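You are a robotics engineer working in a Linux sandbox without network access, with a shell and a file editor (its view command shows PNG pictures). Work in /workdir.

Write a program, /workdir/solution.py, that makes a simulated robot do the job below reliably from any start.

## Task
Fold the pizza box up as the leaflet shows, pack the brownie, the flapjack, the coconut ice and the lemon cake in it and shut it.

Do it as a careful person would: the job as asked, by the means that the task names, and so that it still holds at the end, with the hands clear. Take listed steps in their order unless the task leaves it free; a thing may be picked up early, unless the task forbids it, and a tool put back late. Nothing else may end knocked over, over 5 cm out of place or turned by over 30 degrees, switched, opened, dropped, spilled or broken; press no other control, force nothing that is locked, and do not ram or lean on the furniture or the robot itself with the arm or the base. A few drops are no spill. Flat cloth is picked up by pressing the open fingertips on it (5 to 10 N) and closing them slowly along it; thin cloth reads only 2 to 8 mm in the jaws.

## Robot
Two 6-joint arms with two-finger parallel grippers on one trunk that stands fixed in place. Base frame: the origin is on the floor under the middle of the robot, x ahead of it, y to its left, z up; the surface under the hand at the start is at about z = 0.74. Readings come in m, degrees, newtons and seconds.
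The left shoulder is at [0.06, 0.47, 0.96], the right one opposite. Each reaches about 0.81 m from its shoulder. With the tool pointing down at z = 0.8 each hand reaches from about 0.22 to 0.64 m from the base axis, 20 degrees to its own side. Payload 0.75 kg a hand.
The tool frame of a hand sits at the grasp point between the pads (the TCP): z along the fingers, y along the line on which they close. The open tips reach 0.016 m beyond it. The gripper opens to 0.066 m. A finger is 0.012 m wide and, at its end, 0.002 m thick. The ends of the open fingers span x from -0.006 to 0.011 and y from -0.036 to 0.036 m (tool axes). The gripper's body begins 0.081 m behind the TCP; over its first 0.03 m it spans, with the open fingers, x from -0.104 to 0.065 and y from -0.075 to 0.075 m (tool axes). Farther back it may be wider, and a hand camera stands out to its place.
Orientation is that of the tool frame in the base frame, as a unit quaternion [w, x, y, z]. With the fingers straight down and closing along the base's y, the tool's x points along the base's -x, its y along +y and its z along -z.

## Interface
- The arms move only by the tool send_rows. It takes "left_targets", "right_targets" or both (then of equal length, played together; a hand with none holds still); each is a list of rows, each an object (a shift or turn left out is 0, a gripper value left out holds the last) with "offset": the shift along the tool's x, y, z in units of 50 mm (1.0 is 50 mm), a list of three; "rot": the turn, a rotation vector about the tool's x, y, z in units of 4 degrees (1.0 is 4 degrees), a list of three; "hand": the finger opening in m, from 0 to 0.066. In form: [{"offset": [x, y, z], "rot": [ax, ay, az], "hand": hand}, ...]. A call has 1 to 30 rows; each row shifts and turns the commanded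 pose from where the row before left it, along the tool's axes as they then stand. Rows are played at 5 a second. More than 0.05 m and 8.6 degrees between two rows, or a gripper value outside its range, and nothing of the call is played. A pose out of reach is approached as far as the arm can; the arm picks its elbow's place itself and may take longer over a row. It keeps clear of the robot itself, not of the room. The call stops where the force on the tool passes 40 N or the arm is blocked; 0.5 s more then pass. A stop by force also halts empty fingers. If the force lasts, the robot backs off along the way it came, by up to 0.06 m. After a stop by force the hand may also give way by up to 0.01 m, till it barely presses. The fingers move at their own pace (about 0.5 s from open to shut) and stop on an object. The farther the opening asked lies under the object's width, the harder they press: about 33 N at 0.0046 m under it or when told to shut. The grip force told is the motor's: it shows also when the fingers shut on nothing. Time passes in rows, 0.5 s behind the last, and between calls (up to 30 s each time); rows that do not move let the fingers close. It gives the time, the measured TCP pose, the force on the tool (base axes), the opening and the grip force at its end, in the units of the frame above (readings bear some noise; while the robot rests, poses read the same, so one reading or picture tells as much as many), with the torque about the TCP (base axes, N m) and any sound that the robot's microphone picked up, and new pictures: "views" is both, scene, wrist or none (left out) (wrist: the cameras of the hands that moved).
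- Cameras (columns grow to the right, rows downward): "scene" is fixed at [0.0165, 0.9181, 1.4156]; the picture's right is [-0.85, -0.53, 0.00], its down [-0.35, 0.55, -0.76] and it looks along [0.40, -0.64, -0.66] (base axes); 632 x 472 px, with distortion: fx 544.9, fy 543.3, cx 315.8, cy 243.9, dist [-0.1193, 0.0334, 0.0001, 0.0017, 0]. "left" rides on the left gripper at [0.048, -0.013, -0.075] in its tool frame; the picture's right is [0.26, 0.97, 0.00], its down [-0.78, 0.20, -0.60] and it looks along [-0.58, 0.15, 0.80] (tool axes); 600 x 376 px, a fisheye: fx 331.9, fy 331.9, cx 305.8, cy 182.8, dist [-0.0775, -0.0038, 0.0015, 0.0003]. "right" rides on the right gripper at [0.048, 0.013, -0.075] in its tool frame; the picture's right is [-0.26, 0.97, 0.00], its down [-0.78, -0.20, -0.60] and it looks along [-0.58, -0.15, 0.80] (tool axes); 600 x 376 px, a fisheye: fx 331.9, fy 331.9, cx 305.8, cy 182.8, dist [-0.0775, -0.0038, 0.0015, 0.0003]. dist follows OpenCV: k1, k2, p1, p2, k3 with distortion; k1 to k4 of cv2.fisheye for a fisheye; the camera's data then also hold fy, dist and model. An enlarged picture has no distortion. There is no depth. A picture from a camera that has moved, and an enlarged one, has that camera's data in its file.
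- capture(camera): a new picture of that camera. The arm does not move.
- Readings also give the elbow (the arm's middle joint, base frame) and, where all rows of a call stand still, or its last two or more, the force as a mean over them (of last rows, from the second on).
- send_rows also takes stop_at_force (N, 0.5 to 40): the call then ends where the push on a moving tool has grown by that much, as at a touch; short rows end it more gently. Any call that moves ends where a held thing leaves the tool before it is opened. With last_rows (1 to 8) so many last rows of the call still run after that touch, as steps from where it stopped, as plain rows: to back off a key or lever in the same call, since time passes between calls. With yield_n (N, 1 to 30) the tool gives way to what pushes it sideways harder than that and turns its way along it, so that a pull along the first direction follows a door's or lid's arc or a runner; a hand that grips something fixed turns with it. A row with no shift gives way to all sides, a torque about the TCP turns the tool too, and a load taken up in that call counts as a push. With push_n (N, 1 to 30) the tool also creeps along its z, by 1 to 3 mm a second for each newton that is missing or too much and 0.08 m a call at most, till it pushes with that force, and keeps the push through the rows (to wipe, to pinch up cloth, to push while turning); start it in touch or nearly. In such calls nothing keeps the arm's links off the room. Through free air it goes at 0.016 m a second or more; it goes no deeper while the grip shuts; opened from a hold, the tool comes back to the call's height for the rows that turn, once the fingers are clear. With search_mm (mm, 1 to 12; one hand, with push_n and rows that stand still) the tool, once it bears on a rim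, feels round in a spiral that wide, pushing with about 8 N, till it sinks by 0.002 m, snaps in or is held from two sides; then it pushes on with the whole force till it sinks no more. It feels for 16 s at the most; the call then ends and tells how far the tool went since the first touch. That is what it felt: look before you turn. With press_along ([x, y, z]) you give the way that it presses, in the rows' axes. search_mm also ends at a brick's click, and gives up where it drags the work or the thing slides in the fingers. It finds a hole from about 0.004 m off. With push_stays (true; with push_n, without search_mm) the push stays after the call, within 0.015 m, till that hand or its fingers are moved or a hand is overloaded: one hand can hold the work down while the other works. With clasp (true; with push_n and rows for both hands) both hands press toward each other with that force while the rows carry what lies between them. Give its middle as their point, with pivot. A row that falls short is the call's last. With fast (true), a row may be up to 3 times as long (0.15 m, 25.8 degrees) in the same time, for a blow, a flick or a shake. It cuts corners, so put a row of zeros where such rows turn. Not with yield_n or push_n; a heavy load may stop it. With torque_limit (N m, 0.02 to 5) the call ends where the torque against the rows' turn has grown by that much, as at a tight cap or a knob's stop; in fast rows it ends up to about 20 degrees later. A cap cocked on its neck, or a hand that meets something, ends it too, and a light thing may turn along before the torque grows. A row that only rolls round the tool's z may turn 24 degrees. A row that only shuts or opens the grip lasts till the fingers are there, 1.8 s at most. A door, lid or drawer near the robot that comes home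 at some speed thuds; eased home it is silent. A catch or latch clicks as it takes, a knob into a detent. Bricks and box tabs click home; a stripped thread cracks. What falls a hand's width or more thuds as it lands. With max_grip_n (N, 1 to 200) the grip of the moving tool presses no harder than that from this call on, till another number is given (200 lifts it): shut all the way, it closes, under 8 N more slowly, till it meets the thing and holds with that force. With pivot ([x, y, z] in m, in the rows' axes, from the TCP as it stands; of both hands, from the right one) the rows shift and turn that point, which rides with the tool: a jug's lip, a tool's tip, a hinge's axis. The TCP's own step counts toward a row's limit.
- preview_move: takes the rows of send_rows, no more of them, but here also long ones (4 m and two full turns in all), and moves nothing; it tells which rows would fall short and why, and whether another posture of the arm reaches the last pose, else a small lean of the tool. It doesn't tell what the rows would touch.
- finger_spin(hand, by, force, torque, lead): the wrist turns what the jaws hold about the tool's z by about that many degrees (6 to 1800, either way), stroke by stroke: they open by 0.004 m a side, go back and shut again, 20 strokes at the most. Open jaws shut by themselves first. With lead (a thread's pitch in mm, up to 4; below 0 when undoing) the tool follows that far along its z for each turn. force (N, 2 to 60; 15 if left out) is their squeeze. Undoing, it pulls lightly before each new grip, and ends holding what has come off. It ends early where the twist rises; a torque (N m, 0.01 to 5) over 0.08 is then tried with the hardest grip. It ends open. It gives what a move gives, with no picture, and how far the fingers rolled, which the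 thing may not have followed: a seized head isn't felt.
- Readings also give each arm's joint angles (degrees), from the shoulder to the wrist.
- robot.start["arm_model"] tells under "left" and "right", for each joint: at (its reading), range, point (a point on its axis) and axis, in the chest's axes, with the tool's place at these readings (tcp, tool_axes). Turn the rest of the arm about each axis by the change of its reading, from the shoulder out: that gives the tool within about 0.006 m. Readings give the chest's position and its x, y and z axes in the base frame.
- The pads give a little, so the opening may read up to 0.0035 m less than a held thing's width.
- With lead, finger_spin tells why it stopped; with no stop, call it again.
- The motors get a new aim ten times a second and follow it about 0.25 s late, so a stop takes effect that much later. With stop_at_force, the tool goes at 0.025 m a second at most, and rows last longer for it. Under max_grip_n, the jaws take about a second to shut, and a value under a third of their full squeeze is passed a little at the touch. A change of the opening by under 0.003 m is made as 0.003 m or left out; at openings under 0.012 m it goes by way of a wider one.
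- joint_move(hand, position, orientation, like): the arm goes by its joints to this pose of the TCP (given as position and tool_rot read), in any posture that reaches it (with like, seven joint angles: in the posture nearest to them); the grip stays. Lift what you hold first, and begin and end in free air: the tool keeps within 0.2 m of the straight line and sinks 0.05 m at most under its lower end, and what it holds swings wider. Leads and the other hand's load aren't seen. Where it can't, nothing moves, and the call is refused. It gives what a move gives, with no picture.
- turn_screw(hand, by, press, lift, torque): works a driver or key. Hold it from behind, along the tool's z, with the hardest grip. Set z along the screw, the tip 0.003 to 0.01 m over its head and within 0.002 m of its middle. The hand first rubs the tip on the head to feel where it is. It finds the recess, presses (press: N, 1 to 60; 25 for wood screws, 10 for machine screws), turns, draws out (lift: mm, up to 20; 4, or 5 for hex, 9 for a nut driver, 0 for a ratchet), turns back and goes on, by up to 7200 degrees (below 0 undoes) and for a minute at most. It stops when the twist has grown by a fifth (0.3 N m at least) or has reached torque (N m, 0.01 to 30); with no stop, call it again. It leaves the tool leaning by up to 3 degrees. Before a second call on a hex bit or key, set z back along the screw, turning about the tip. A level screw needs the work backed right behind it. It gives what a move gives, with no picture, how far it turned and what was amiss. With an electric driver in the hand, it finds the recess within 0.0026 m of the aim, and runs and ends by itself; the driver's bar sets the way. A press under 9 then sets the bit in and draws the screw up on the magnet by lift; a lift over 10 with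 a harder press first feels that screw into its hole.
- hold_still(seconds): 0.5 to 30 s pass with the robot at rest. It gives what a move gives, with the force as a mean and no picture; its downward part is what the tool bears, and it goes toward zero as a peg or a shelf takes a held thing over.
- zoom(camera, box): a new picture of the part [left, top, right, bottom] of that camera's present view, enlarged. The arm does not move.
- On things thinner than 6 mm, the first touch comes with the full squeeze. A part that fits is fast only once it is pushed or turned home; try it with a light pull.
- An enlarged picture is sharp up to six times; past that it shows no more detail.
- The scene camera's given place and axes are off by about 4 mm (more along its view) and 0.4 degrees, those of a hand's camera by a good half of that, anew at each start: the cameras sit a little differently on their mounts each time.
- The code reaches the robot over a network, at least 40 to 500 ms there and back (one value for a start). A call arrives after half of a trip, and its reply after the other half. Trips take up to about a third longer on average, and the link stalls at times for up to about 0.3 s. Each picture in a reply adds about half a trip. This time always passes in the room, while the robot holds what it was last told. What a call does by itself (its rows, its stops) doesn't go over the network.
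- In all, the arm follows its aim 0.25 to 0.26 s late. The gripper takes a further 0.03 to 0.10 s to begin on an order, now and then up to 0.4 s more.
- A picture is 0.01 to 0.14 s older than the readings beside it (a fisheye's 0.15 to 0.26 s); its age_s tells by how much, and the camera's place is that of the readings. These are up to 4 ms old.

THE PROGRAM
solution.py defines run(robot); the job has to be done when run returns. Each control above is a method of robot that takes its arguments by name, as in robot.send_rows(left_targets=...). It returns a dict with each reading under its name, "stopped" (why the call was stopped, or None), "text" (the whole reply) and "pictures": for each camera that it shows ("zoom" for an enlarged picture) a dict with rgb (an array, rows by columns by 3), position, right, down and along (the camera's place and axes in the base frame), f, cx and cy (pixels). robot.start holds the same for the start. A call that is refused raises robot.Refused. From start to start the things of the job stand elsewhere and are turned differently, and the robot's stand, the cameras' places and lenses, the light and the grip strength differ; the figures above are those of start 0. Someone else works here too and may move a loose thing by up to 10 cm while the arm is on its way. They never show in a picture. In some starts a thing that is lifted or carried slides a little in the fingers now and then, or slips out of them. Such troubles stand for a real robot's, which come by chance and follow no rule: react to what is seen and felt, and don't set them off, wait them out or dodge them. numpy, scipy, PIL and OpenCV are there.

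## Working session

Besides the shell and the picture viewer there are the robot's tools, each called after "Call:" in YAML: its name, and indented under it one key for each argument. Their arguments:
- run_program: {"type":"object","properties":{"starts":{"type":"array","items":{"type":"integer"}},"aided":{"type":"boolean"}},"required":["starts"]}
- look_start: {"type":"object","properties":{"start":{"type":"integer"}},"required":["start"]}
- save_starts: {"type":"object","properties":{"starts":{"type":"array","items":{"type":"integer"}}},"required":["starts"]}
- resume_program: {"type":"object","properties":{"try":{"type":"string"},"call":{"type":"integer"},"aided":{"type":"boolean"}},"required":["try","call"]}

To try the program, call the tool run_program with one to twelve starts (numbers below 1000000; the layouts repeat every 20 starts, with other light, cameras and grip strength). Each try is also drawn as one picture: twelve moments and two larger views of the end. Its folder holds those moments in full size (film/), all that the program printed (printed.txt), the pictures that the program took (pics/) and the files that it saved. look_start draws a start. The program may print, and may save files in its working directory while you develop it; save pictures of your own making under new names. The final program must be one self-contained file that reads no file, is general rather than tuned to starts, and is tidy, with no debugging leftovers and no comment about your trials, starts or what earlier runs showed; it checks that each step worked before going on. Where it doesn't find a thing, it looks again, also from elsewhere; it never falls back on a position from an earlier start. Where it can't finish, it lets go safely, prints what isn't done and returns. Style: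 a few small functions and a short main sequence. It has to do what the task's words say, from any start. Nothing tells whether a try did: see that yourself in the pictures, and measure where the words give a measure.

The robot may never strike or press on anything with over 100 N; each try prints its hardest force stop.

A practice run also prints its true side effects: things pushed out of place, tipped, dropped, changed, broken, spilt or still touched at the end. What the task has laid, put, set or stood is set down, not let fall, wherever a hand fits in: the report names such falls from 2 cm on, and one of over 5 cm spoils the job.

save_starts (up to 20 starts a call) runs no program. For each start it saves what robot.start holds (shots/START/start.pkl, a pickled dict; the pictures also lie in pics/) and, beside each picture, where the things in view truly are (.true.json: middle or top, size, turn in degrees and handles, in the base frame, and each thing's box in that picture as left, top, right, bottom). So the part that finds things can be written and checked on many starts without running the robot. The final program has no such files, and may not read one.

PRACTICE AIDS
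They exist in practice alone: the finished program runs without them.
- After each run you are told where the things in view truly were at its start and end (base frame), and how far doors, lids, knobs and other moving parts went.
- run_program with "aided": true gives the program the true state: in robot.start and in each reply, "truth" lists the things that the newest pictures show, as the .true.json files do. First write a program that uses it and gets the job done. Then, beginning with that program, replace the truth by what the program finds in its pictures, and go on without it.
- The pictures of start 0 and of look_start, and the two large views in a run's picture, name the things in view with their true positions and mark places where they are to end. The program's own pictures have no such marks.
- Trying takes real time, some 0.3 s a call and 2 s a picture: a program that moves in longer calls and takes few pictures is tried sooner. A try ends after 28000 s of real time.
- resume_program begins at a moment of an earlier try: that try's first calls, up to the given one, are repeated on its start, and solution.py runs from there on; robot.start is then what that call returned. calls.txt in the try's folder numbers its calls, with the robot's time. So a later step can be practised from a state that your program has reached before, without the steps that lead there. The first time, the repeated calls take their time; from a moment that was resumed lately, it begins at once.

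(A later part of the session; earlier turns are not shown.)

```bash
cd /workdir && ls -la . dev dev/old tmp runs | head -120
```

```text
.:
total 84
drwxr-xr-x  9 agent agent  4096 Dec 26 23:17 .
drwxr-xr-x 22 root  root   4096 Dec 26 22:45 ..
drwxr-xr-x  2 agent agent  4096 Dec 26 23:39 __pycache__
drwxr-xr-x  3 agent agent  4096 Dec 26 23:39 dev
-rwxr-xr-x  1 agent agent   226 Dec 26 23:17 lg.sh
-rwxr-xr-x  1 agent agent   143 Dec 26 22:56 mk.sh
drwxr-xr-x  2 agent agent  4096 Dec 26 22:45 pics
drwxr-xr-x 24 agent agent  4096 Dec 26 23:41 runs
drwxr-xr-x 22 agent agent  4096 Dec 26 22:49 shots
-rwxr-xr-x  1 agent agent   928 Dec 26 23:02 show.py
-rw-r--r--  1 agent agent 25868 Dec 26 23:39 solution.py
drwxr-xr-x  3 agent agent  4096 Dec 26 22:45 start0
drwxr-xr-x  2 agent agent  4096 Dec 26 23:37 tmp

dev:
total 48
drwxr-xr-x 3 agent agent 4096 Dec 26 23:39 .
drwxr-xr-x 9 agent agent 4096 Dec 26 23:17 ..
-rw-r--r-- 1 agent agent 8402 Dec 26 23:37 arm.py
-rw-r--r-- 1 agent agent 3441 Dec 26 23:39 cal.py
-rw-r--r-- 1 agent agent 3218 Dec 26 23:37 dbg.py
-rw-r--r-- 1 agent agent  847 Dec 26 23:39 e1.py
drwxr-xr-x 2 agent agent 4096 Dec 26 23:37 old
-rw-r--r-- 1 agent agent 9960 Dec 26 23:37 see.py

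dev/old:
total 40
drwxr-xr-x 2 agent agent 4096 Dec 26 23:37 .
drwxr-xr-x 3 agent agent 4096 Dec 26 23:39 ..
-rw-r--r-- 1 agent agent 1651 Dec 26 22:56 base.py
-rw-r--r-- 1 agent agent 1073 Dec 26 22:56 cal.py
-rw-r--r-- 1 agent agent 5574 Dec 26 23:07 core.py
-rw-r--r-- 1 agent agent 1876 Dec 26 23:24 dbg.py
-rw-r--r-- 1 agent agent 2019 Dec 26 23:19 e1.py
-rw-r--r-- 1 agent agent 1356 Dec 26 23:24 e2.py
-rw-r--r-- 1 agent agent  847 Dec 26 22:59 fing.py

runs:
total 96
drwxr-xr-x 24 agent agent 4096 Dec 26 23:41 .
drwxr-xr-x  9 agent agent 4096 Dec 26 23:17 ..
drwxr-xr-x  4 agent agent 4096 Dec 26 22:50 002_start4
drwxr-xr-x  4 agent agent 4096 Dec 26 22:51 003_start0
drwxr-xr-x  4 agent agent 4096 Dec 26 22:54 004_start18
drwxr-xr-x  4 agent agent 4096 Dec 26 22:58 005_start13
drwxr-xr-x  4 agent agent 4096 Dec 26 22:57 005_start18
drwxr-xr-x  4 agent agent 4096 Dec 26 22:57 005_start4
drwxr-xr-x  4 agent agent 4096 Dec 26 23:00 006_start18
drwxr-xr-x  4 agent agent 4096 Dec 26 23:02 007_start18
drwxr-xr-x  4 agent agent 4096 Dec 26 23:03 008_start18
drwxr-xr-x  4 agent agent 4096 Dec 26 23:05 009_start18
drwxr-xr-x  4 agent agent 4096 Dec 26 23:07 010_start18
drwxr-xr-x  4 agent agent 4096 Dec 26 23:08 011_start18
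drwxr-xr-x  4 agent agent 4096 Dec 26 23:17 012_start18
drwxr-xr-x  4 agent agent 4096 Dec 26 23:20 013_start18
drwxr-xr-x  4 agent agent 4096 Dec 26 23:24 014_start18
drwxr-xr-x  4 agent agent 4096 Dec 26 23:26 015_start18
drwxr-xr-x  4 agent agent 4096 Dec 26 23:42 016_start0
drwxr-xr-x  4 agent agent 4096 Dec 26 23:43 016_start13
drwxr-xr-x  4 agent agent 4096 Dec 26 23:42 016_start18
drwxr-xr-x  4 agent agent 4096 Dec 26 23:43 016_start38
drwxr-xr-x  4 agent agent 4096 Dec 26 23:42 016_start4
drwxr-xr-x  4 agent agent 4096 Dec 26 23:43 016_start5

tmp:
total 13752
drwxr-xr-x 2 agent agent    4096 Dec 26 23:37 .
drwxr-xr-x 9 agent agent    4096 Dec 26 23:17 ..
-rw-r--r-- 1 agent agent  868880 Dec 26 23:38 a.png
-rw-r--r-- 1 agent agent 2046020 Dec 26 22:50 b.png
-rw-r--r-- 1 agent agent 1475078 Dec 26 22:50 c.png
-rw-r--r-- 1 agent agent    1506 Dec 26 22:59 jfit.py
-rw-r--r-- 1 agent agent     645 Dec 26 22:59 kin.py
-rw-r--r-- 1 agent agent 2695575 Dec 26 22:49 m0.png
-rw-r--r-- 1 agent agent 2069871 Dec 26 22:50 m12.png
-rw-r--r-- 1 agent agent  940944 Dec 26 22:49 m18.png
-rw-r--r-- 1 agent agent 2485077 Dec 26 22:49 m6.png
-rw-r--r-- 1 agent agent     859 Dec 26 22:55 maps.py
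-rw-r--r-- 1 agent agent 1437566 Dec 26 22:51 mosaic.png
-rw-r--r-- 1 agent agent    1108 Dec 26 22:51 mosaic.py
-rw-r--r-- 1 agent agent    3350 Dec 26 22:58 pnp.py
-rw-r--r-- 1 agent agent     662 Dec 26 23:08 stiff.py
-rw-r--r-- 1 agent agent    1592 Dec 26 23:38 t1.py
-rw-r--r-- 1 agent agent     840 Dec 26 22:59 trk.py
-rw-r--r-- 1 agent agent    2336 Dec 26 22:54 viz.py
```

```bash
cd /workdir && cat dev/arm.py dev/see.py
```

```text
"""Fold the pizza box, pack the four cakes and shut it.

Lengths are in mm and angles in degrees. The world frame is the base frame with z = 0 on the table.
The box frame has its origin in the middle of the box's floor, v toward the lid and u across.
"""
import cv2
import numpy as np
from scipy.ndimage import map_coordinates
from scipy.optimize import least_squares
from scipy.spatial.transform import Rotation

X, Y, Z = np.eye(3)
TABLE = 740.0
DOWN = np.diag([-1.0, 1.0, -1.0])
OPEN = 66.0


class Trouble(Exception):
    """A step that cannot be done."""


def rot(axis, degrees=1.0):
    return Rotation.from_rotvec(np.asarray(axis, float) * np.radians(degrees)).as_matrix()


def rotvec(R):
    return Rotation.from_matrix(R).as_rotvec(degrees=True)


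def sin(degrees):
    return np.sin(np.radians(degrees))


def cos(degrees):
    return np.cos(np.radians(degrees))


def atan(y, x):
    return np.degrees(np.arctan2(y, x))


def norm(v):
    return np.linalg.norm(v, axis=-1)


def vec(*values):
    return np.array(values, float)


# ------------------------------------------------------------------ arms
UPPER, FORE, WRIST = np.hypot(60, 300), 300.0, 199.7
TIP = vec(2.5, 0, 16)
FLANGE = np.array([[0, 0, 1], [0, 1, 0], [-1, 0, 0.0]])
LIMITS = np.array([[-175, 175], [-102, 68], [24, 176], [-172, 172], [-103, 124], [-172, 172.0]])
NEUTRAL = vec(0, 0, 90, 0, 60, 0)
DEADBAND = vec(0.22, 0.6, 0.45, 0.2, 0.15, 0.35)
STIFFNESS = vec(43, 265, 227, 10, 60, 10)


def shoulder(side):
    return vec(60, 470 * side, 960 - TABLE)


def kinematics(side, q):
    """The point between the fingertips, the tool's axes, and that point's motion per radian of each joint."""
    p, R, joints = shoulder(side), np.eye(3), []
    links = (0 * X, vec(60, 0, 300), 0 * X, FORE * X, 0 * X, WRIST * X + FLANGE @ TIP)
    for axis, angle, link in zip((-side * Z, Y, Y, -side * X, Y, -side * X), q - vec(0, 0, 90, 0, 0, 0), links):
        joints.append((R @ axis, p))
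        R = R @ rot(axis, angle)
        p = p + R @ link
    return p, R @ FLANGE, np.array([np.cross(axis, p - at) for axis, at in joints])


def posture(side, p, R, near=NEUTRAL):
    """The joint angles nearest to `near` that put the fingertips at p with axes R."""
    w = p - R @ (TIP + WRIST * Z) - shoulder(side)
    d = min(norm(w), UPPER + FORE - 1e-3)
    rise = atan(w[2], norm(w[:2]))
    a = np.degrees(np.arccos((UPPER ** 2 + d ** 2 - FORE ** 2) / (2 * UPPER * d)))
    b = np.degrees(np.arccos((FORE ** 2 + d ** 2 - UPPER ** 2) / (2 * FORE * d)))
    q0, q1 = -side * atan(w[1], w[0]), 90 - rise - a - atan(60, 300)
    M = (rot(-side * Z, q0) @ rot(Y, b - rise)).T @ R @ FLANGE.T
    q3, q4, q5 = -side * atan(M[1, 0], -M[2, 0]), atan(norm(M[1:, 0]), M[0, 0]), -side * atan(M[0, 1], M[0, 2])
    both = np.array([[q0, q1, b - rise - q1 + 90, q3 + 180 * f, q4 * (1 - 2 * f), q5 + 180 * f] for f in (0, 1)])
    both[:, 3:] = near[3:] + (both[:, 3:] - near[3:] + 180) % 360 - 180
    return both[np.argmin(abs(both - near)[:, :5].sum(1))]


def slack(q):
    """Degrees left to the nearest joint limit."""
    return min(np.min(q - LIMITS[:, 0]), np.min(LIMITS[:, 1] - q))


class Hand:
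    """One arm, commanded in true poses: joint offsets, friction and softness are allowed for."""

    def __init__(self, robot, name):
        self.robot, self.name, self.side = robot, name, 1 if name == 'left' else -1
        self.offsets, self.mount_error, self.opening = np.zeros(6), np.zeros(6), OPEN
        self.read(robot.start)
        self.resync()
        picture, (p, R, _) = robot.start['pictures'][name], kinematics(self.side, self.q)
        axes = np.transpose([picture['right'], picture['down'], picture['along']])
        self.mount = (R.T @ (1000 * np.array(picture['position']) - TABLE * Z - p),
                      R.T @ Rotation.from_matrix(axes).as_matrix())

    def read(self, reply):
        self.reply = reply
        get = lambda key: np.array(reply[f'{self.name}_{key}'])
        R = Rotation.from_quat(get('tool_rot'), scalar_first=True).as_matrix()
        self.q = np.delete(get('joint angles'), 2)
        if abs(self.q[4]) > 5:
            self.q = posture(self.side, 1000 * get('position') - TABLE * Z + R @ TIP, R, self.q)
        self.force, self.gap, self.squeeze = get('ft_force'), 1000 * get('opening'), get('gripper_force')

    def resync(self):
        """Take the measured pose as the commanded one, as the robot does after a stop."""
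        self.aim, self.sent = self.q.copy(), self.q.copy()
        self.lead, self.trim, self.bend = np.zeros(6), np.zeros(6), np.zeros(6)

    def pose(self):
        return kinematics(self.side, self.q + self.offsets)[:2]

    def goal(self):
        return kinematics(self.side, self.aim + self.offsets)[:2]

    def camera(self, q, offsets, mount_error):
        p, R, _ = kinematics(self.side, q + offsets)
        return p + R @ (self.mount[0] + mount_error[:3]), R @ rot(mount_error[3:]) @ self.mount[1]

    def row(self, q, opening, press):
        if slack(q) < 0:
            raise Trouble(f'the {self.name} arm cannot reach far enough')
        bend = np.degrees(-press * kinematics(self.side, q + self.offsets)[2][:, 2] / 1000 / STIFFNESS)
        self.lead = np.clip(self.lead + 2 * (q + bend - self.aim - self.bend), -DEADBAND, DEADBAND)
        p0, R0, _ = kinematics(self.side, self.sent)
        self.aim, self.bend, self.sent = q, bend, q + bend + self.lead + self.trim
        p1, R1, _ = kinematics(self.side, self.sent)
        row = {'offset': list(R0.T @ (p1 - R1 @ TIP - p0 + R0 @ TIP) / 50), 'rot': list(rotvec(R0.T @ R1) / 4)}
        if opening is not None:
            self.opening = float(np.clip(opening, 0, OPEN))
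            row['hand'] = self.opening / 1000
        return row

    def line(self, p, R=None, opening=None, press=0, step=30, turn=7):
        """Rows that move the fingertips in a straight line, pressing down with `press` newtons."""
        (p0, R0), g0 = self.goal(), self.opening
        r = np.zeros(3) if R is None else rotvec(R @ R0.T)
        n = int(max(norm(p - p0) / step, norm(r) / turn) + 0.99) or 1
        rows, t, dt = [], 0, 1 / n
        while t < 1 - 1e-6:
            s = min(1, t + dt)
            q = posture(self.side, p0 + s * (p - p0), rot(r, s) @ R0, self.aim + self.offsets) - self.offsets
            if abs(q - self.aim).max() > 14 and dt > 0.1 / n:
                dt /= 2
                continue
            rows.append(self.row(q, None if opening is None else g0 + s * (opening - g0), press))
            t, dt = s, min(1 / n, 2 * dt)
        return rows

    def send(self, rows, **options):
        for i in range(0, len(rows), 30):
            self.read(self.robot.send_rows(**{self.name + '_targets': rows[i:i + 30]}, **options))
            if self.reply['stopped']:
                self.resync()
                return False
        return True

    def go(self, p, R=None, opening=None, press=0, step=30, **options):
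        return self.send(self.line(p, R, opening, press, step), **options)

    def swing(self, p, R, opening=None):
        """Move by the joints through free air, ending in the plain posture for that pose."""
        start, end = self.aim, posture(self.side, p, R) - self.offsets
        ways = [kinematics(self.side, start + t * (end - start)) for t in np.linspace(0, 1, 21)]
        pace = max(max(norm(a[0] - b[0]) / 35, norm(rotvec(a[1].T @ b[1])) / 7) for a, b in zip(ways, ways[1:]))
        n = int(max(20 * pace, abs(end - start).max() / 14)) + 1
        self.trim = np.zeros(6)
        return self.send([self.row(start + t * (end - start), opening, 0) for t in np.arange(1, n + 1) / n])

    def travel(self, p, R, opening=None, height=110):
        """Go up, across above the work, and down to p."""
        here = self.goal()[0]
        if here[2] < height - 5:
            self.go(vec(*here[:2], height))
        self.swing(vec(*p[:2], max(height, p[2])), R, opening)
        if p[2] < height:
            self.go(p, R)

    def settle(self, tolerance=1.5):
        for _ in range(3):
            if norm(self.pose()[0] - self.goal()[0]) < tolerance:
                return
            self.trim += 0.6 * (self.aim - self.q)
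            self.go(*self.goal())

    def look(self):
        self.send([self.row(self.aim, None, 0)])
        reply = self.robot.capture(camera=self.name)
        return View(reply['pictures'][self.name], self)


# ------------------------------------------------------------------ the box as hinged panels
def mirrored(half):
    return half + [(-u, v) for u, v in half[::-1]]


def make_panels():
    """name: (parent, middle of its crease, direction from the crease outward, outline), all as laid flat."""
    panels = {
        'floor': (None, (0, 0), 0, mirrored([(86.5, -91.6), (86.5, 91.6)])),
        'front': ('floor', (0, -91.6), -90, mirrored([(88.5, -142.6), (88.5, -91.6)])),
        'top': ('front', (0, -142.6), -90, mirrored([(84.5, -149.3), (84.5, -142.6)])),
        'inner': ('top', (0, -149.3), -90, mirrored([(31, -198), (32, -201), (64, -201), (65, -198), (82, -198),
                                                     (84.5, -149.3)])),
        'back': ('floor', (0, 91.6), 90, mirrored([(87, 91.6), (87, 143)])),
        'lid': ('back', (0, 143), 90, mirrored([(81.6, 143), (81.6, 316)])),
        'flap': ('lid', (0, 316), 90, mirrored([(78, 316), (66.5, 358.5)]))}
    wing = [(81.6, 150), (91, 151.5), (99, 156), (108, 166), (117, 179), (126, 196), (126, 293), (81.6, 309.5)]
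    ear = [(90, 88.3), (136.5, 88.3), (136.5, 127), (126, 147.5), (90, 147.5)]
    for name, s in (('near', -1), ('far', 1)):
        outline = [(86.5 * s, -88.3), (138 * s, -88.3), (138 * s, 88.3), (86.5 * s, 88.3)]
        panels[f'{name} side'] = ('floor', (86.5 * s, 0), 90 - 90 * s, outline)
        panels[f'{name} wing'] = ('lid', (81.6 * s, 245), 90 - 90 * s, [(u * s, v) for u, v in wing])
        for end, e in (('front', -1), ('back', 1)):
            panels[f'{name} {end} ear'] = (f'{name} side', (113 * s, 88.3 * e), 90 * e, [(u * s, v * e) for u, v in ear])
    return panels


def edge_points(outline):
    """Points along an outline in the card's middle plane, with their outward normals."""
    corners = np.c_[outline, np.full(len(outline), 1.5)]
    sense = np.sign(cv2.contourArea(np.float32(outline), True))
    found = [(a + (b - a) * s / norm(b - a), sense * np.cross(b - a, Z) / norm(b - a))
             for a, b in zip(corners, np.roll(corners, -1, 0)) for s in np.arange(3, norm(b - a) - 2, 4)]
    return np.array(found).transpose(1, 0, 2)


PANELS = make_panels()
NAMES = list(PANELS)
EDGES = [edge_points(outline) for *_, outline in PANELS.values()]
EDGE_OWNER = np.concatenate([np.full(edge.shape[1], i) for i, edge in enumerate(EDGES)])
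EDGE_POINT, EDGE_NORMAL = np.concatenate(EDGES, 1)


class Box:
    """Where the box lies (x, y, yaw) and how far each of its creases is folded."""

    def __init__(self, place, folds=None):
        self.place, self.folds = np.array(place, float), dict(folds or dict.fromkeys(NAMES, 0.0))

    def axes(self):
        return rot(Z, self.place[2])

    def at(self, u, v, z=0):
        return vec(*self.place[:2], 0) + self.axes() @ vec(u, v, z)

    def frames(self):
        """For each panel, the turn and shift that take it from the flat blank into the world."""
        frames = {None: (self.axes(), self.at(0, 0))}
        for name, (parent, crease, outward, _) in PANELS.items():
            (R, t), pivot = frames[parent], vec(*crease, 1.5)
            fold = rot(vec(sin(outward), -cos(outward), 0), self.folds[name])
            frames[name] = R @ fold, t + R @ (pivot - fold @ pivot)
        return [np.array([frames[name][k] for name in NAMES]) for k in (0, 1)]

    def edges(self, eye, which=slice(None)):
        """Edge points as they show from `eye`, their outward normals and the directions they run in."""
        R, t = (part[EDGE_OWNER[which]] for part in self.frames())
        p, out = np.einsum('nij,nj->ni', R, EDGE_POINT[which]) + t, np.einsum('nij,nj->ni', R, EDGE_NORMAL[which])
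        face = R[:, :, 2] * np.sign(np.sum(R[:, :, 2] * (eye - p), 1))[:, None]
        return p + 1.5 * face * (np.sum(out * (eye - p), 1) < 0)[:, None], out, np.cross(face, out)

    def covers(self, eye, points):
        """Whether the rays from `eye` through the points meet the box."""
        hit = np.zeros(len(points), bool)
        for (*_, outline), R, t in zip(PANELS.values(), *self.frames()):
            o, d = (eye - t) @ R, (points - eye) @ R
            s = (1.5 - o[2]) / (d[:, 2] + 1e-9)
            hull = cv2.convexHull(np.float32(outline))[:, 0]
            a, b = np.roll(hull, -1, 0) - hull, (o + s[:, None] * d)[:, None, :2] - hull
            hit |= (s > 0) & np.all(a[:, 0] * b[..., 1] > a[:, 1] * b[..., 0], 1)
        return hit

    def outline(self, eye):
        """The edge points on the box's silhouette from `eye`, and unit steps from them away from the box."""
        p, out, along = self.edges(eye)
        away = np.cross(along, p - eye)
        away *= (np.sign(np.sum(away * out, 1)) / norm(away))[:, None]
        which = np.flatnonzero(~self.covers(eye, p + 3 * away) & ~self.covers(eye, p + 7 * away))
        return which, p[which], away[which]


# ------------------------------------------------------------------ seeing the box
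class View:
    """A hand camera's picture. `warmth` is positive on card, negative on the table and near 0 elsewhere."""

    def __init__(self, picture, hand):
        self.picture, self.hand, self.q = picture, hand, hand.q.copy()
        self.eye, self.axes = hand.camera(self.q, hand.offsets, hand.mount_error)
        self.rgb = cv2.GaussianBlur(np.float32(picture['rgb']), (0, 0), 0.7)
        self.contrast = self.rgb[..., 0] - self.rgb[..., 2]
        self.warmth = self.contrast / (self.rgb.sum(2) + 60)
        self.kind = np.float32(self.warmth > 0.085) - np.float32(self.warmth < -0.04)

    def project(self, points, nudge=np.zeros(6)):
        """Pixels of world points; `nudge` shifts and turns the camera about the hand's fingertips."""
        pivot = self.eye + self.axes @ vec(0, 30, 100)
        d = ((points - pivot - nudge[:3]) @ rot(nudge[3:]) + pivot - self.eye) @ self.axes
        r, c = norm(d[..., :2]) + 1e-9, self.picture
        t = np.minimum(np.arctan2(r, d[..., 2]), 1.5)
        t = t * np.polyval([*c['dist'][3::-1], 1], t * t) / r
        return d[..., :2] * t[..., None] * (c['f'], c['fy']) + (c['cx'], c['cy'])

    def sample(self, image, pixels, order=1):
        return map_coordinates(image, [pixels[..., 1], pixels[..., 0]], order=order)

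    def score(self, box):
        """How much of the box's silhouette has card just inside and table just outside, less what has not."""
        _, p, away = box.outline(self.eye)
        inside, outside = (self.sample(self.kind, self.project(p + s * away), 0) for s in (-3, 3))
        return np.sum((inside > 0) & (outside < 0)) - np.sum((inside < 0) | (outside > 0))

    def search(self, box, reach, spin):
        """Move the box to the best of a grid of places around its own."""
        _, p, away = box.outline(self.eye)
        steps = np.arange(-reach, reach + 1, 10.0)
        shifts = np.stack(np.meshgrid(steps, steps, [0]), -1).reshape(-1, 1, 3)
        centre, best = box.at(0, 0), (-np.inf, 0)
        for turn in np.arange(-spin, spin + 1, 3.0):
            inside, outside = (self.sample(self.kind, self.project(
                (p[::4] + s * away[::4] - centre) @ rot(Z, turn).T + centre + shifts), 0) for s in (-9, 9))
            scores = np.sum((inside > 0) & (outside < 0), 1) - 0.5 * np.sum((inside < 0) | (outside > 0), 1)
            if scores.max() > best[0]:
                best = scores.max(), vec(*shifts[scores.argmax(), 0, :2], turn)
        box.place += best[1]

    def edge_offsets(self, pixels, normals, reach):
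        """Distances along the normals to the nearest change from card to table (NaN where there is none)."""
        steps = np.arange(-reach - 3, reach + 3.1, 0.5)
        line = pixels[:, None] + steps[:, None] * normals[:, None]
        contrast, kind = self.sample(self.contrast, line), self.sample(self.kind, line, 0)
        slope = contrast[:, 4:-8] - contrast[:, 8:-4]
        strength = np.where((kind[:, :-12] > 0) & (kind[:, 12:] < 0), slope, 0) * (1 - 0.3 * abs(steps[6:-6]) / reach)
        rows, best = np.arange(len(pixels)), np.clip(strength.argmax(1), 1, slope.shape[1] - 2)
        before, at, after = (slope[rows, best + k] for k in (-1, 0, 1))
        fine = np.clip(0.5 * (before - after) / np.minimum(before - 2 * at + after, -1e-3), -1, 1)
        return np.where(strength[rows, best] > 10, steps[6:-6][best] + 0.5 * fine, np.nan)

    def fit(self, box, place_sd, camera_sd, fold_sd):
        """Fit the box's place, its folds and the camera to the silhouette.

        Returns the fitted box, the camera's nudge, the covariance and the number of edge points that agree."""
        names = list(fold_sd)
        sd = np.r_[np.repeat(place_sd, (2, 1)), np.repeat(camera_sd, 3), [fold_sd[name] for name in names]]
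        x = np.zeros(len(sd))
        model = lambda x: Box(box.place + x[:3], {**box.folds, **{n: box.folds[n] + d for n, d in zip(names, x[9:])}})
        for reach in (30, 20, 12, 7, 4, 3):
            which, p, away = model(x).outline(self.eye)
            pixels = self.project(p, x[3:9])
            normals = self.project(p + away, x[3:9]) - pixels
            normals /= norm(normals)[:, None] + 1e-9
            offsets = self.edge_offsets(pixels, normals, reach)
            which, pixels, normals, offsets = (a[np.isfinite(offsets)] for a in (which, pixels, normals, offsets))
            J = np.transpose([np.sum((self.project(model(y).edges(self.eye, which)[0], y[3:9]) - pixels) * normals, 1)
                              for y in x + 1e-4 * np.eye(len(x))]) / 1e-4
            step, scale = np.zeros(len(x)), max(0.6, reach / 6)
            for _ in range(10):
                weight = 0.3 / (scale ** 2 + (offsets - J @ step) ** 2)
                information = J.T @ (J * weight[:, None]) + np.diag(sd ** -2.0)
                step = np.linalg.solve(information, J.T @ (weight * offsets) - x / sd ** 2)
            x = x + step
        return model(x), x[3:9], np.linalg.inv(information), np.sum(abs(offsets - J @ step) < 1.2)
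```

```bash
cd /workdir && cat dev/cal.py dev/dbg.py dev/e1.py mk.sh lg.sh show.py
```

```text
# ------------------------------------------------------------------ calibration
def sighting(view, box):
    """The camera's pose in the box frame, measured in one picture of the flat blank, with its covariance."""
    _, nudge, covariance, support = view.fit(box, (0.01, 0.01), (20, 5), {})
    pivot, R = view.eye + view.axes @ vec(0, 30, 100) + nudge[:3], rot(nudge[3:]) @ view.axes
    noise = covariance[3:9, 3:9] + np.diag(np.repeat([0.9, 0.2], 3) ** 2)
    B = box.axes()
    return view.hand, view.q, (pivot - box.at(0, 0)) @ B, B.T @ R, np.linalg.inv(np.linalg.cholesky(noise)), support


def adjust(hands, box, sightings):
    """Find the joint offsets, camera mounts and box place that explain the sightings; returns their misfits."""
    def misfits(x):
        B, errors = rot(Z, x[2]), []
        for hand, q, pivot, R, whiten, _ in sightings:
            eye, axes = hand.camera(q, *x[3:].reshape(2, 2, 6)[hands.index(hand)])
            shift = B @ pivot + vec(*x[:2], 0) - eye - axes @ vec(0, 30, 100)
            errors.append(whiten @ np.r_[shift, rotvec(B @ R @ axes.T)])
        return np.array(errors)

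    sd = np.tile(np.repeat([2.5, 2.5, 0.3], (6, 3, 3)), 2)
    x = np.r_[box.place, np.ravel([(hand.offsets, hand.mount_error) for hand in hands])]
    x = least_squares(lambda x: np.r_[misfits(x).ravel(), x[3:] / sd], x, loss='soft_l1', f_scale=2, ftol=1e-4).x
    box.place = x[:3]
    for hand, (offsets, mount_error) in zip(hands, x[3:].reshape(2, 2, 6)):
        hand.offsets, hand.mount_error = offsets, mount_error
    return norm(misfits(x))


def tool(yaw, lean=0, toward=0):
    """Fingers down, turned by `yaw`, with the wrist leaning toward the compass direction `toward`."""
    return rot(vec(-sin(toward), cos(toward), 0), lean) @ rot(Z, yaw) @ DOWN


def park(hand):
    hand.travel(vec(270, 400 * hand.side, 200), tool(0), OPEN, height=max(130, hand.goal()[0][2]))


# Viewpoints: x, y from the box's middle, z, then yaw, lean and the direction of the lean.
SURVEY = {'left': [(290, 110, 170, 0, 0, 0), (340, 220, 130, -90, 0, 0), (380, 320, 150, -120, 20, 90),
                   (300, 100, 120, -90, 35, 0), (400, 100, 120, -90, 35, 180), (330, 0, 130, 0, 30, 90),
                   (330, 40, 130, 90, 10, 90), (330, 200, 140, 90, 30, 90), (300, 260, 140, 0, 25, -90)],
          'right': [(300, -250, 200, 60, 10, -110), (340, -260, 130, 90, 0, 0), (300, -170, 130, 0, 30, -90),
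                    (330, -150, 130, -90, 40, -110), (380, -220, 150, 130, 20, 180), (260, -220, 140, 45, 20, 0)]}


def calibrate(left, right):
    """Find the flat blank and use it as a target to calibrate both arms and their cameras."""
    box, sightings = Box((350, 200, 0)), []
    left.travel(vec(270, 240, 260), tool(0), OPEN)
    left.look().search(box, 200, 45)
    for hand in (left, right):
        for i, (x, dy, z, *attitude) in enumerate(SURVEY[hand.name]):
            p, R = vec(x, box.place[1] + dy, z), tool(*attitude)
            while slack(posture(hand.side, p, R)) < 6 and abs(p[1]) < 470:
                p[1] += 20 * hand.side
            hand.travel(p, R)
            view, seen = hand.look(), Box(box.place)
            if i < 3:
                view.search(seen, 50, 9)
            sightings.append(sighting(view, seen))
            misfit = adjust([left, right], box, [s for s in sightings if s[-1] > 40])
        park(hand)
    log([s[-1] for s in sightings], misfit)
    return box



import pickle, time
np.set_printoptions(suppress=True, linewidth=200, precision=1)
LOG = open('log.txt', 'w')
TRUE = {'left side': 'near side', 'right side': 'far side', 'left front ear': 'near front ear', 'right front ear': 'far front ear', 'left back ear': 'near back ear',
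        'right back ear': 'far back ear', 'front wall': 'front', 'wall top': 'top', 'inner wall': 'inner', 'back wall': 'back', 'lid': 'lid', 'left lid wing': 'near wing',
        'right lid wing': 'far wing', 'lid flap': 'flap'}
SHORT = {'near side': 'NS', 'far side': 'FS', 'near front ear': 'nf', 'far front ear': 'ff', 'near back ear': 'nb', 'far back ear': 'fb', 'front': 'F', 'top': 'T', 'inner': 'I',
         'back': 'B', 'lid': 'lid', 'near wing': 'nw', 'far wing': 'fw', 'flap': 'fl', 'floor': ''}
KNOWN, SHOWN, LAST = {}, {}, {}
def log(*a): print(*a, file=LOG, flush=True)
def truth(reply):
    T = {t['name'].replace('pizza box ', ''): t for t in reply.get('truth', [])}
    LAST.update(T)
    KNOWN.update({TRUE[k]: t['now'] for k, t in T.items() if k in TRUE})
    return T
def true_box():
    b = LAST['pizza box']
    return Box([b['centre'][0] * 1000, b['centre'][1] * 1000, b['yaw']], {**dict.fromkeys(NAMES, 0.0), **KNOWN})
def angles(reply):
    T = truth(reply); s = ''
    for k, v in KNOWN.items():
        if abs(v - SHOWN.get(k, 0)) > 1.5: s += f' {SHORT[k]}={v:.0f}'; SHOWN[k] = v
    if 'pizza box' in T:
        b = T['pizza box']; t = f' [{b["centre"][0]*1000:.0f},{b["centre"][1]*1000:.0f},{b["yaw"]:.0f}' + (f' tilt{b["tilt"]}]' if b['tilt'] else ']')
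        if t != SHOWN.get('box'): s += t; SHOWN['box'] = t
    return s
def ints(v): return ','.join(f'{x:.0f}' for x in v)
def trace(h):
    (p, R), (g, G) = h.pose(), h.goal(); r = h.reply
    words = [l for l in r['text'].split('\n') if any(w in l for w in ('sound', 'heard', 'short', 'reach', 'click', 'thud', 'clear of'))]
    log(f'{h.name[0]}{r["t"]:.0f} @{ints(g)} e{ints(p - g)} F{ints(h.force)} g{h.gap:.1f}/{h.squeeze:.0f}{angles(r)}', (r['stopped'] or '')[:100], *words)
_send = Hand.send
def send(self, rows, **o):
    ok = _send(self, rows, **o); trace(self); return ok
Hand.send = send
VIEWS = []
_look = Hand.look
def look(self):
    global trace
    t, trace = trace, lambda h: None
    cap = self.robot.capture
    class R:
        def __getattr__(s, k): return getattr(robot, k)
        def capture(s, **k):
            r = cap(**k); truth(r); return r
    robot, self.robot = self.robot, R()
    try: v = _look(self)
    finally: self.robot, trace = robot, t
    VIEWS.append(dict(picture=v.picture, name=self.name, q=v.q, eye=v.eye, axes=v.axes, mount=self.mount, offsets=self.offsets, mount_error=self.mount_error, t=self.reply['t'],
                      truth=dict(LAST), known=dict(KNOWN)))
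    pickle.dump(VIEWS[-1], open(f'view{len(VIEWS):03d}.pkl', 'wb'))
    return v
Hand.look = look
def reset(h):
    p, R, _ = kinematics(h.side, h.q)
    r = h.robot.joint_move(hand=h.name, position=list((p - R @ TIP + TABLE * Z) / 1000), orientation=list(Rotation.from_matrix(R).as_quat(scalar_first=True)), like=list(np.insert(h.q, 2, 0)))
    h.resync(); h.read(r); trace(h)
def snap(robot, cam='scene'): truth(robot.capture(camera=cam))
def run(robot):
    left, right = Hand(robot, 'left'), Hand(robot, 'right')
    park(right)
    box = calibrate(left, right)
    log('CAL', [list(np.round(robot.start['left_position'],4).tolist()), np.round(box.place,1).tolist()] + [np.round(a,2).tolist() for h in (left, right) for a in (h.offsets, h.mount_error)])
    log('box', box.place, true_box().place)
    for h, u, v, att in ((left, 0, 0, (-90, 0, 0)), (left, 0, 240, (-90, 0, 0)), (left, 60, 240, (-90, 40, 180)), (left, 0, 0, (-90, 40, 0)), (right, 0, -180, (90, 30, -110))):
        try:
            if h is right: park(left)
            R = tool(*att); h.travel(box.at(u, v, 12), R, 0); h.settle(); h.go(box.at(u, v, 1.5)); h.go(box.at(u, v, 1.5), press=12)
            log('touch', h.pose()[0][2].round(1), h.force); h.go(box.at(u, v, 5))
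        except Trouble as e: log(e); break
#!/bin/bash
cd /workdir; out=""; for f in "$@"; do out="$out dev/$f.py"; done; cat $out > solution.py; python3 -m py_compile solution.py; date
#!/bin/bash
# lg.sh [start] : log of the newest run
n=$(ls /workdir/runs | tail -1 | cut -c1-3)
for d in /workdir/runs/${n}_start${1:-*}; do echo "== $d"; cut -c1-${W:-170} $d/log.txt | tail -n +${F:-1} | head -${N:-80}; done
#!/usr/bin/env python3
"""show.py RUNGLOB [pattern] [from] [count]: contact sheet of a run's pictures -> tmp/a.png"""
import sys;sys.path.insert(0,'/workdir/tmp')
from viz import *
import re,os
d=sorted(glob.glob('/workdir/runs/'+sys.argv[1]+'*'))[-1] if sys.argv[1]!='last' else max(glob.glob('/workdir/runs/*'),key=lambda x:(os.path.basename(x)[:3],os.path.getmtime(x)))
pat=sys.argv[2] if len(sys.argv)>2 else '.';a=int(sys.argv[3]) if len(sys.argv)>3 else 0;n=int(sys.argv[4]) if len(sys.argv)>4 else 9
fs=[f for f in sorted(glob.glob(d+'/pics/*.png'))+sorted(glob.glob(d+'/*.png')) if re.search(pat,os.path.basename(f)) and not os.path.basename(f).startswith(('000','film'))]
print(d,len(fs));fs=fs[a:][:n];ims=[]
for f in fs:
    im=cv2.imread(f);cv2.putText(im,os.path.basename(f)[:-4],(5,22),0,.7,(0,255,0),2);ims.append(im)
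k=len(ims);sheet(ims,3 if k<=9 and k!=4 else 4,size=(500,374) if k<=9 and k!=4 else (400,300))
```

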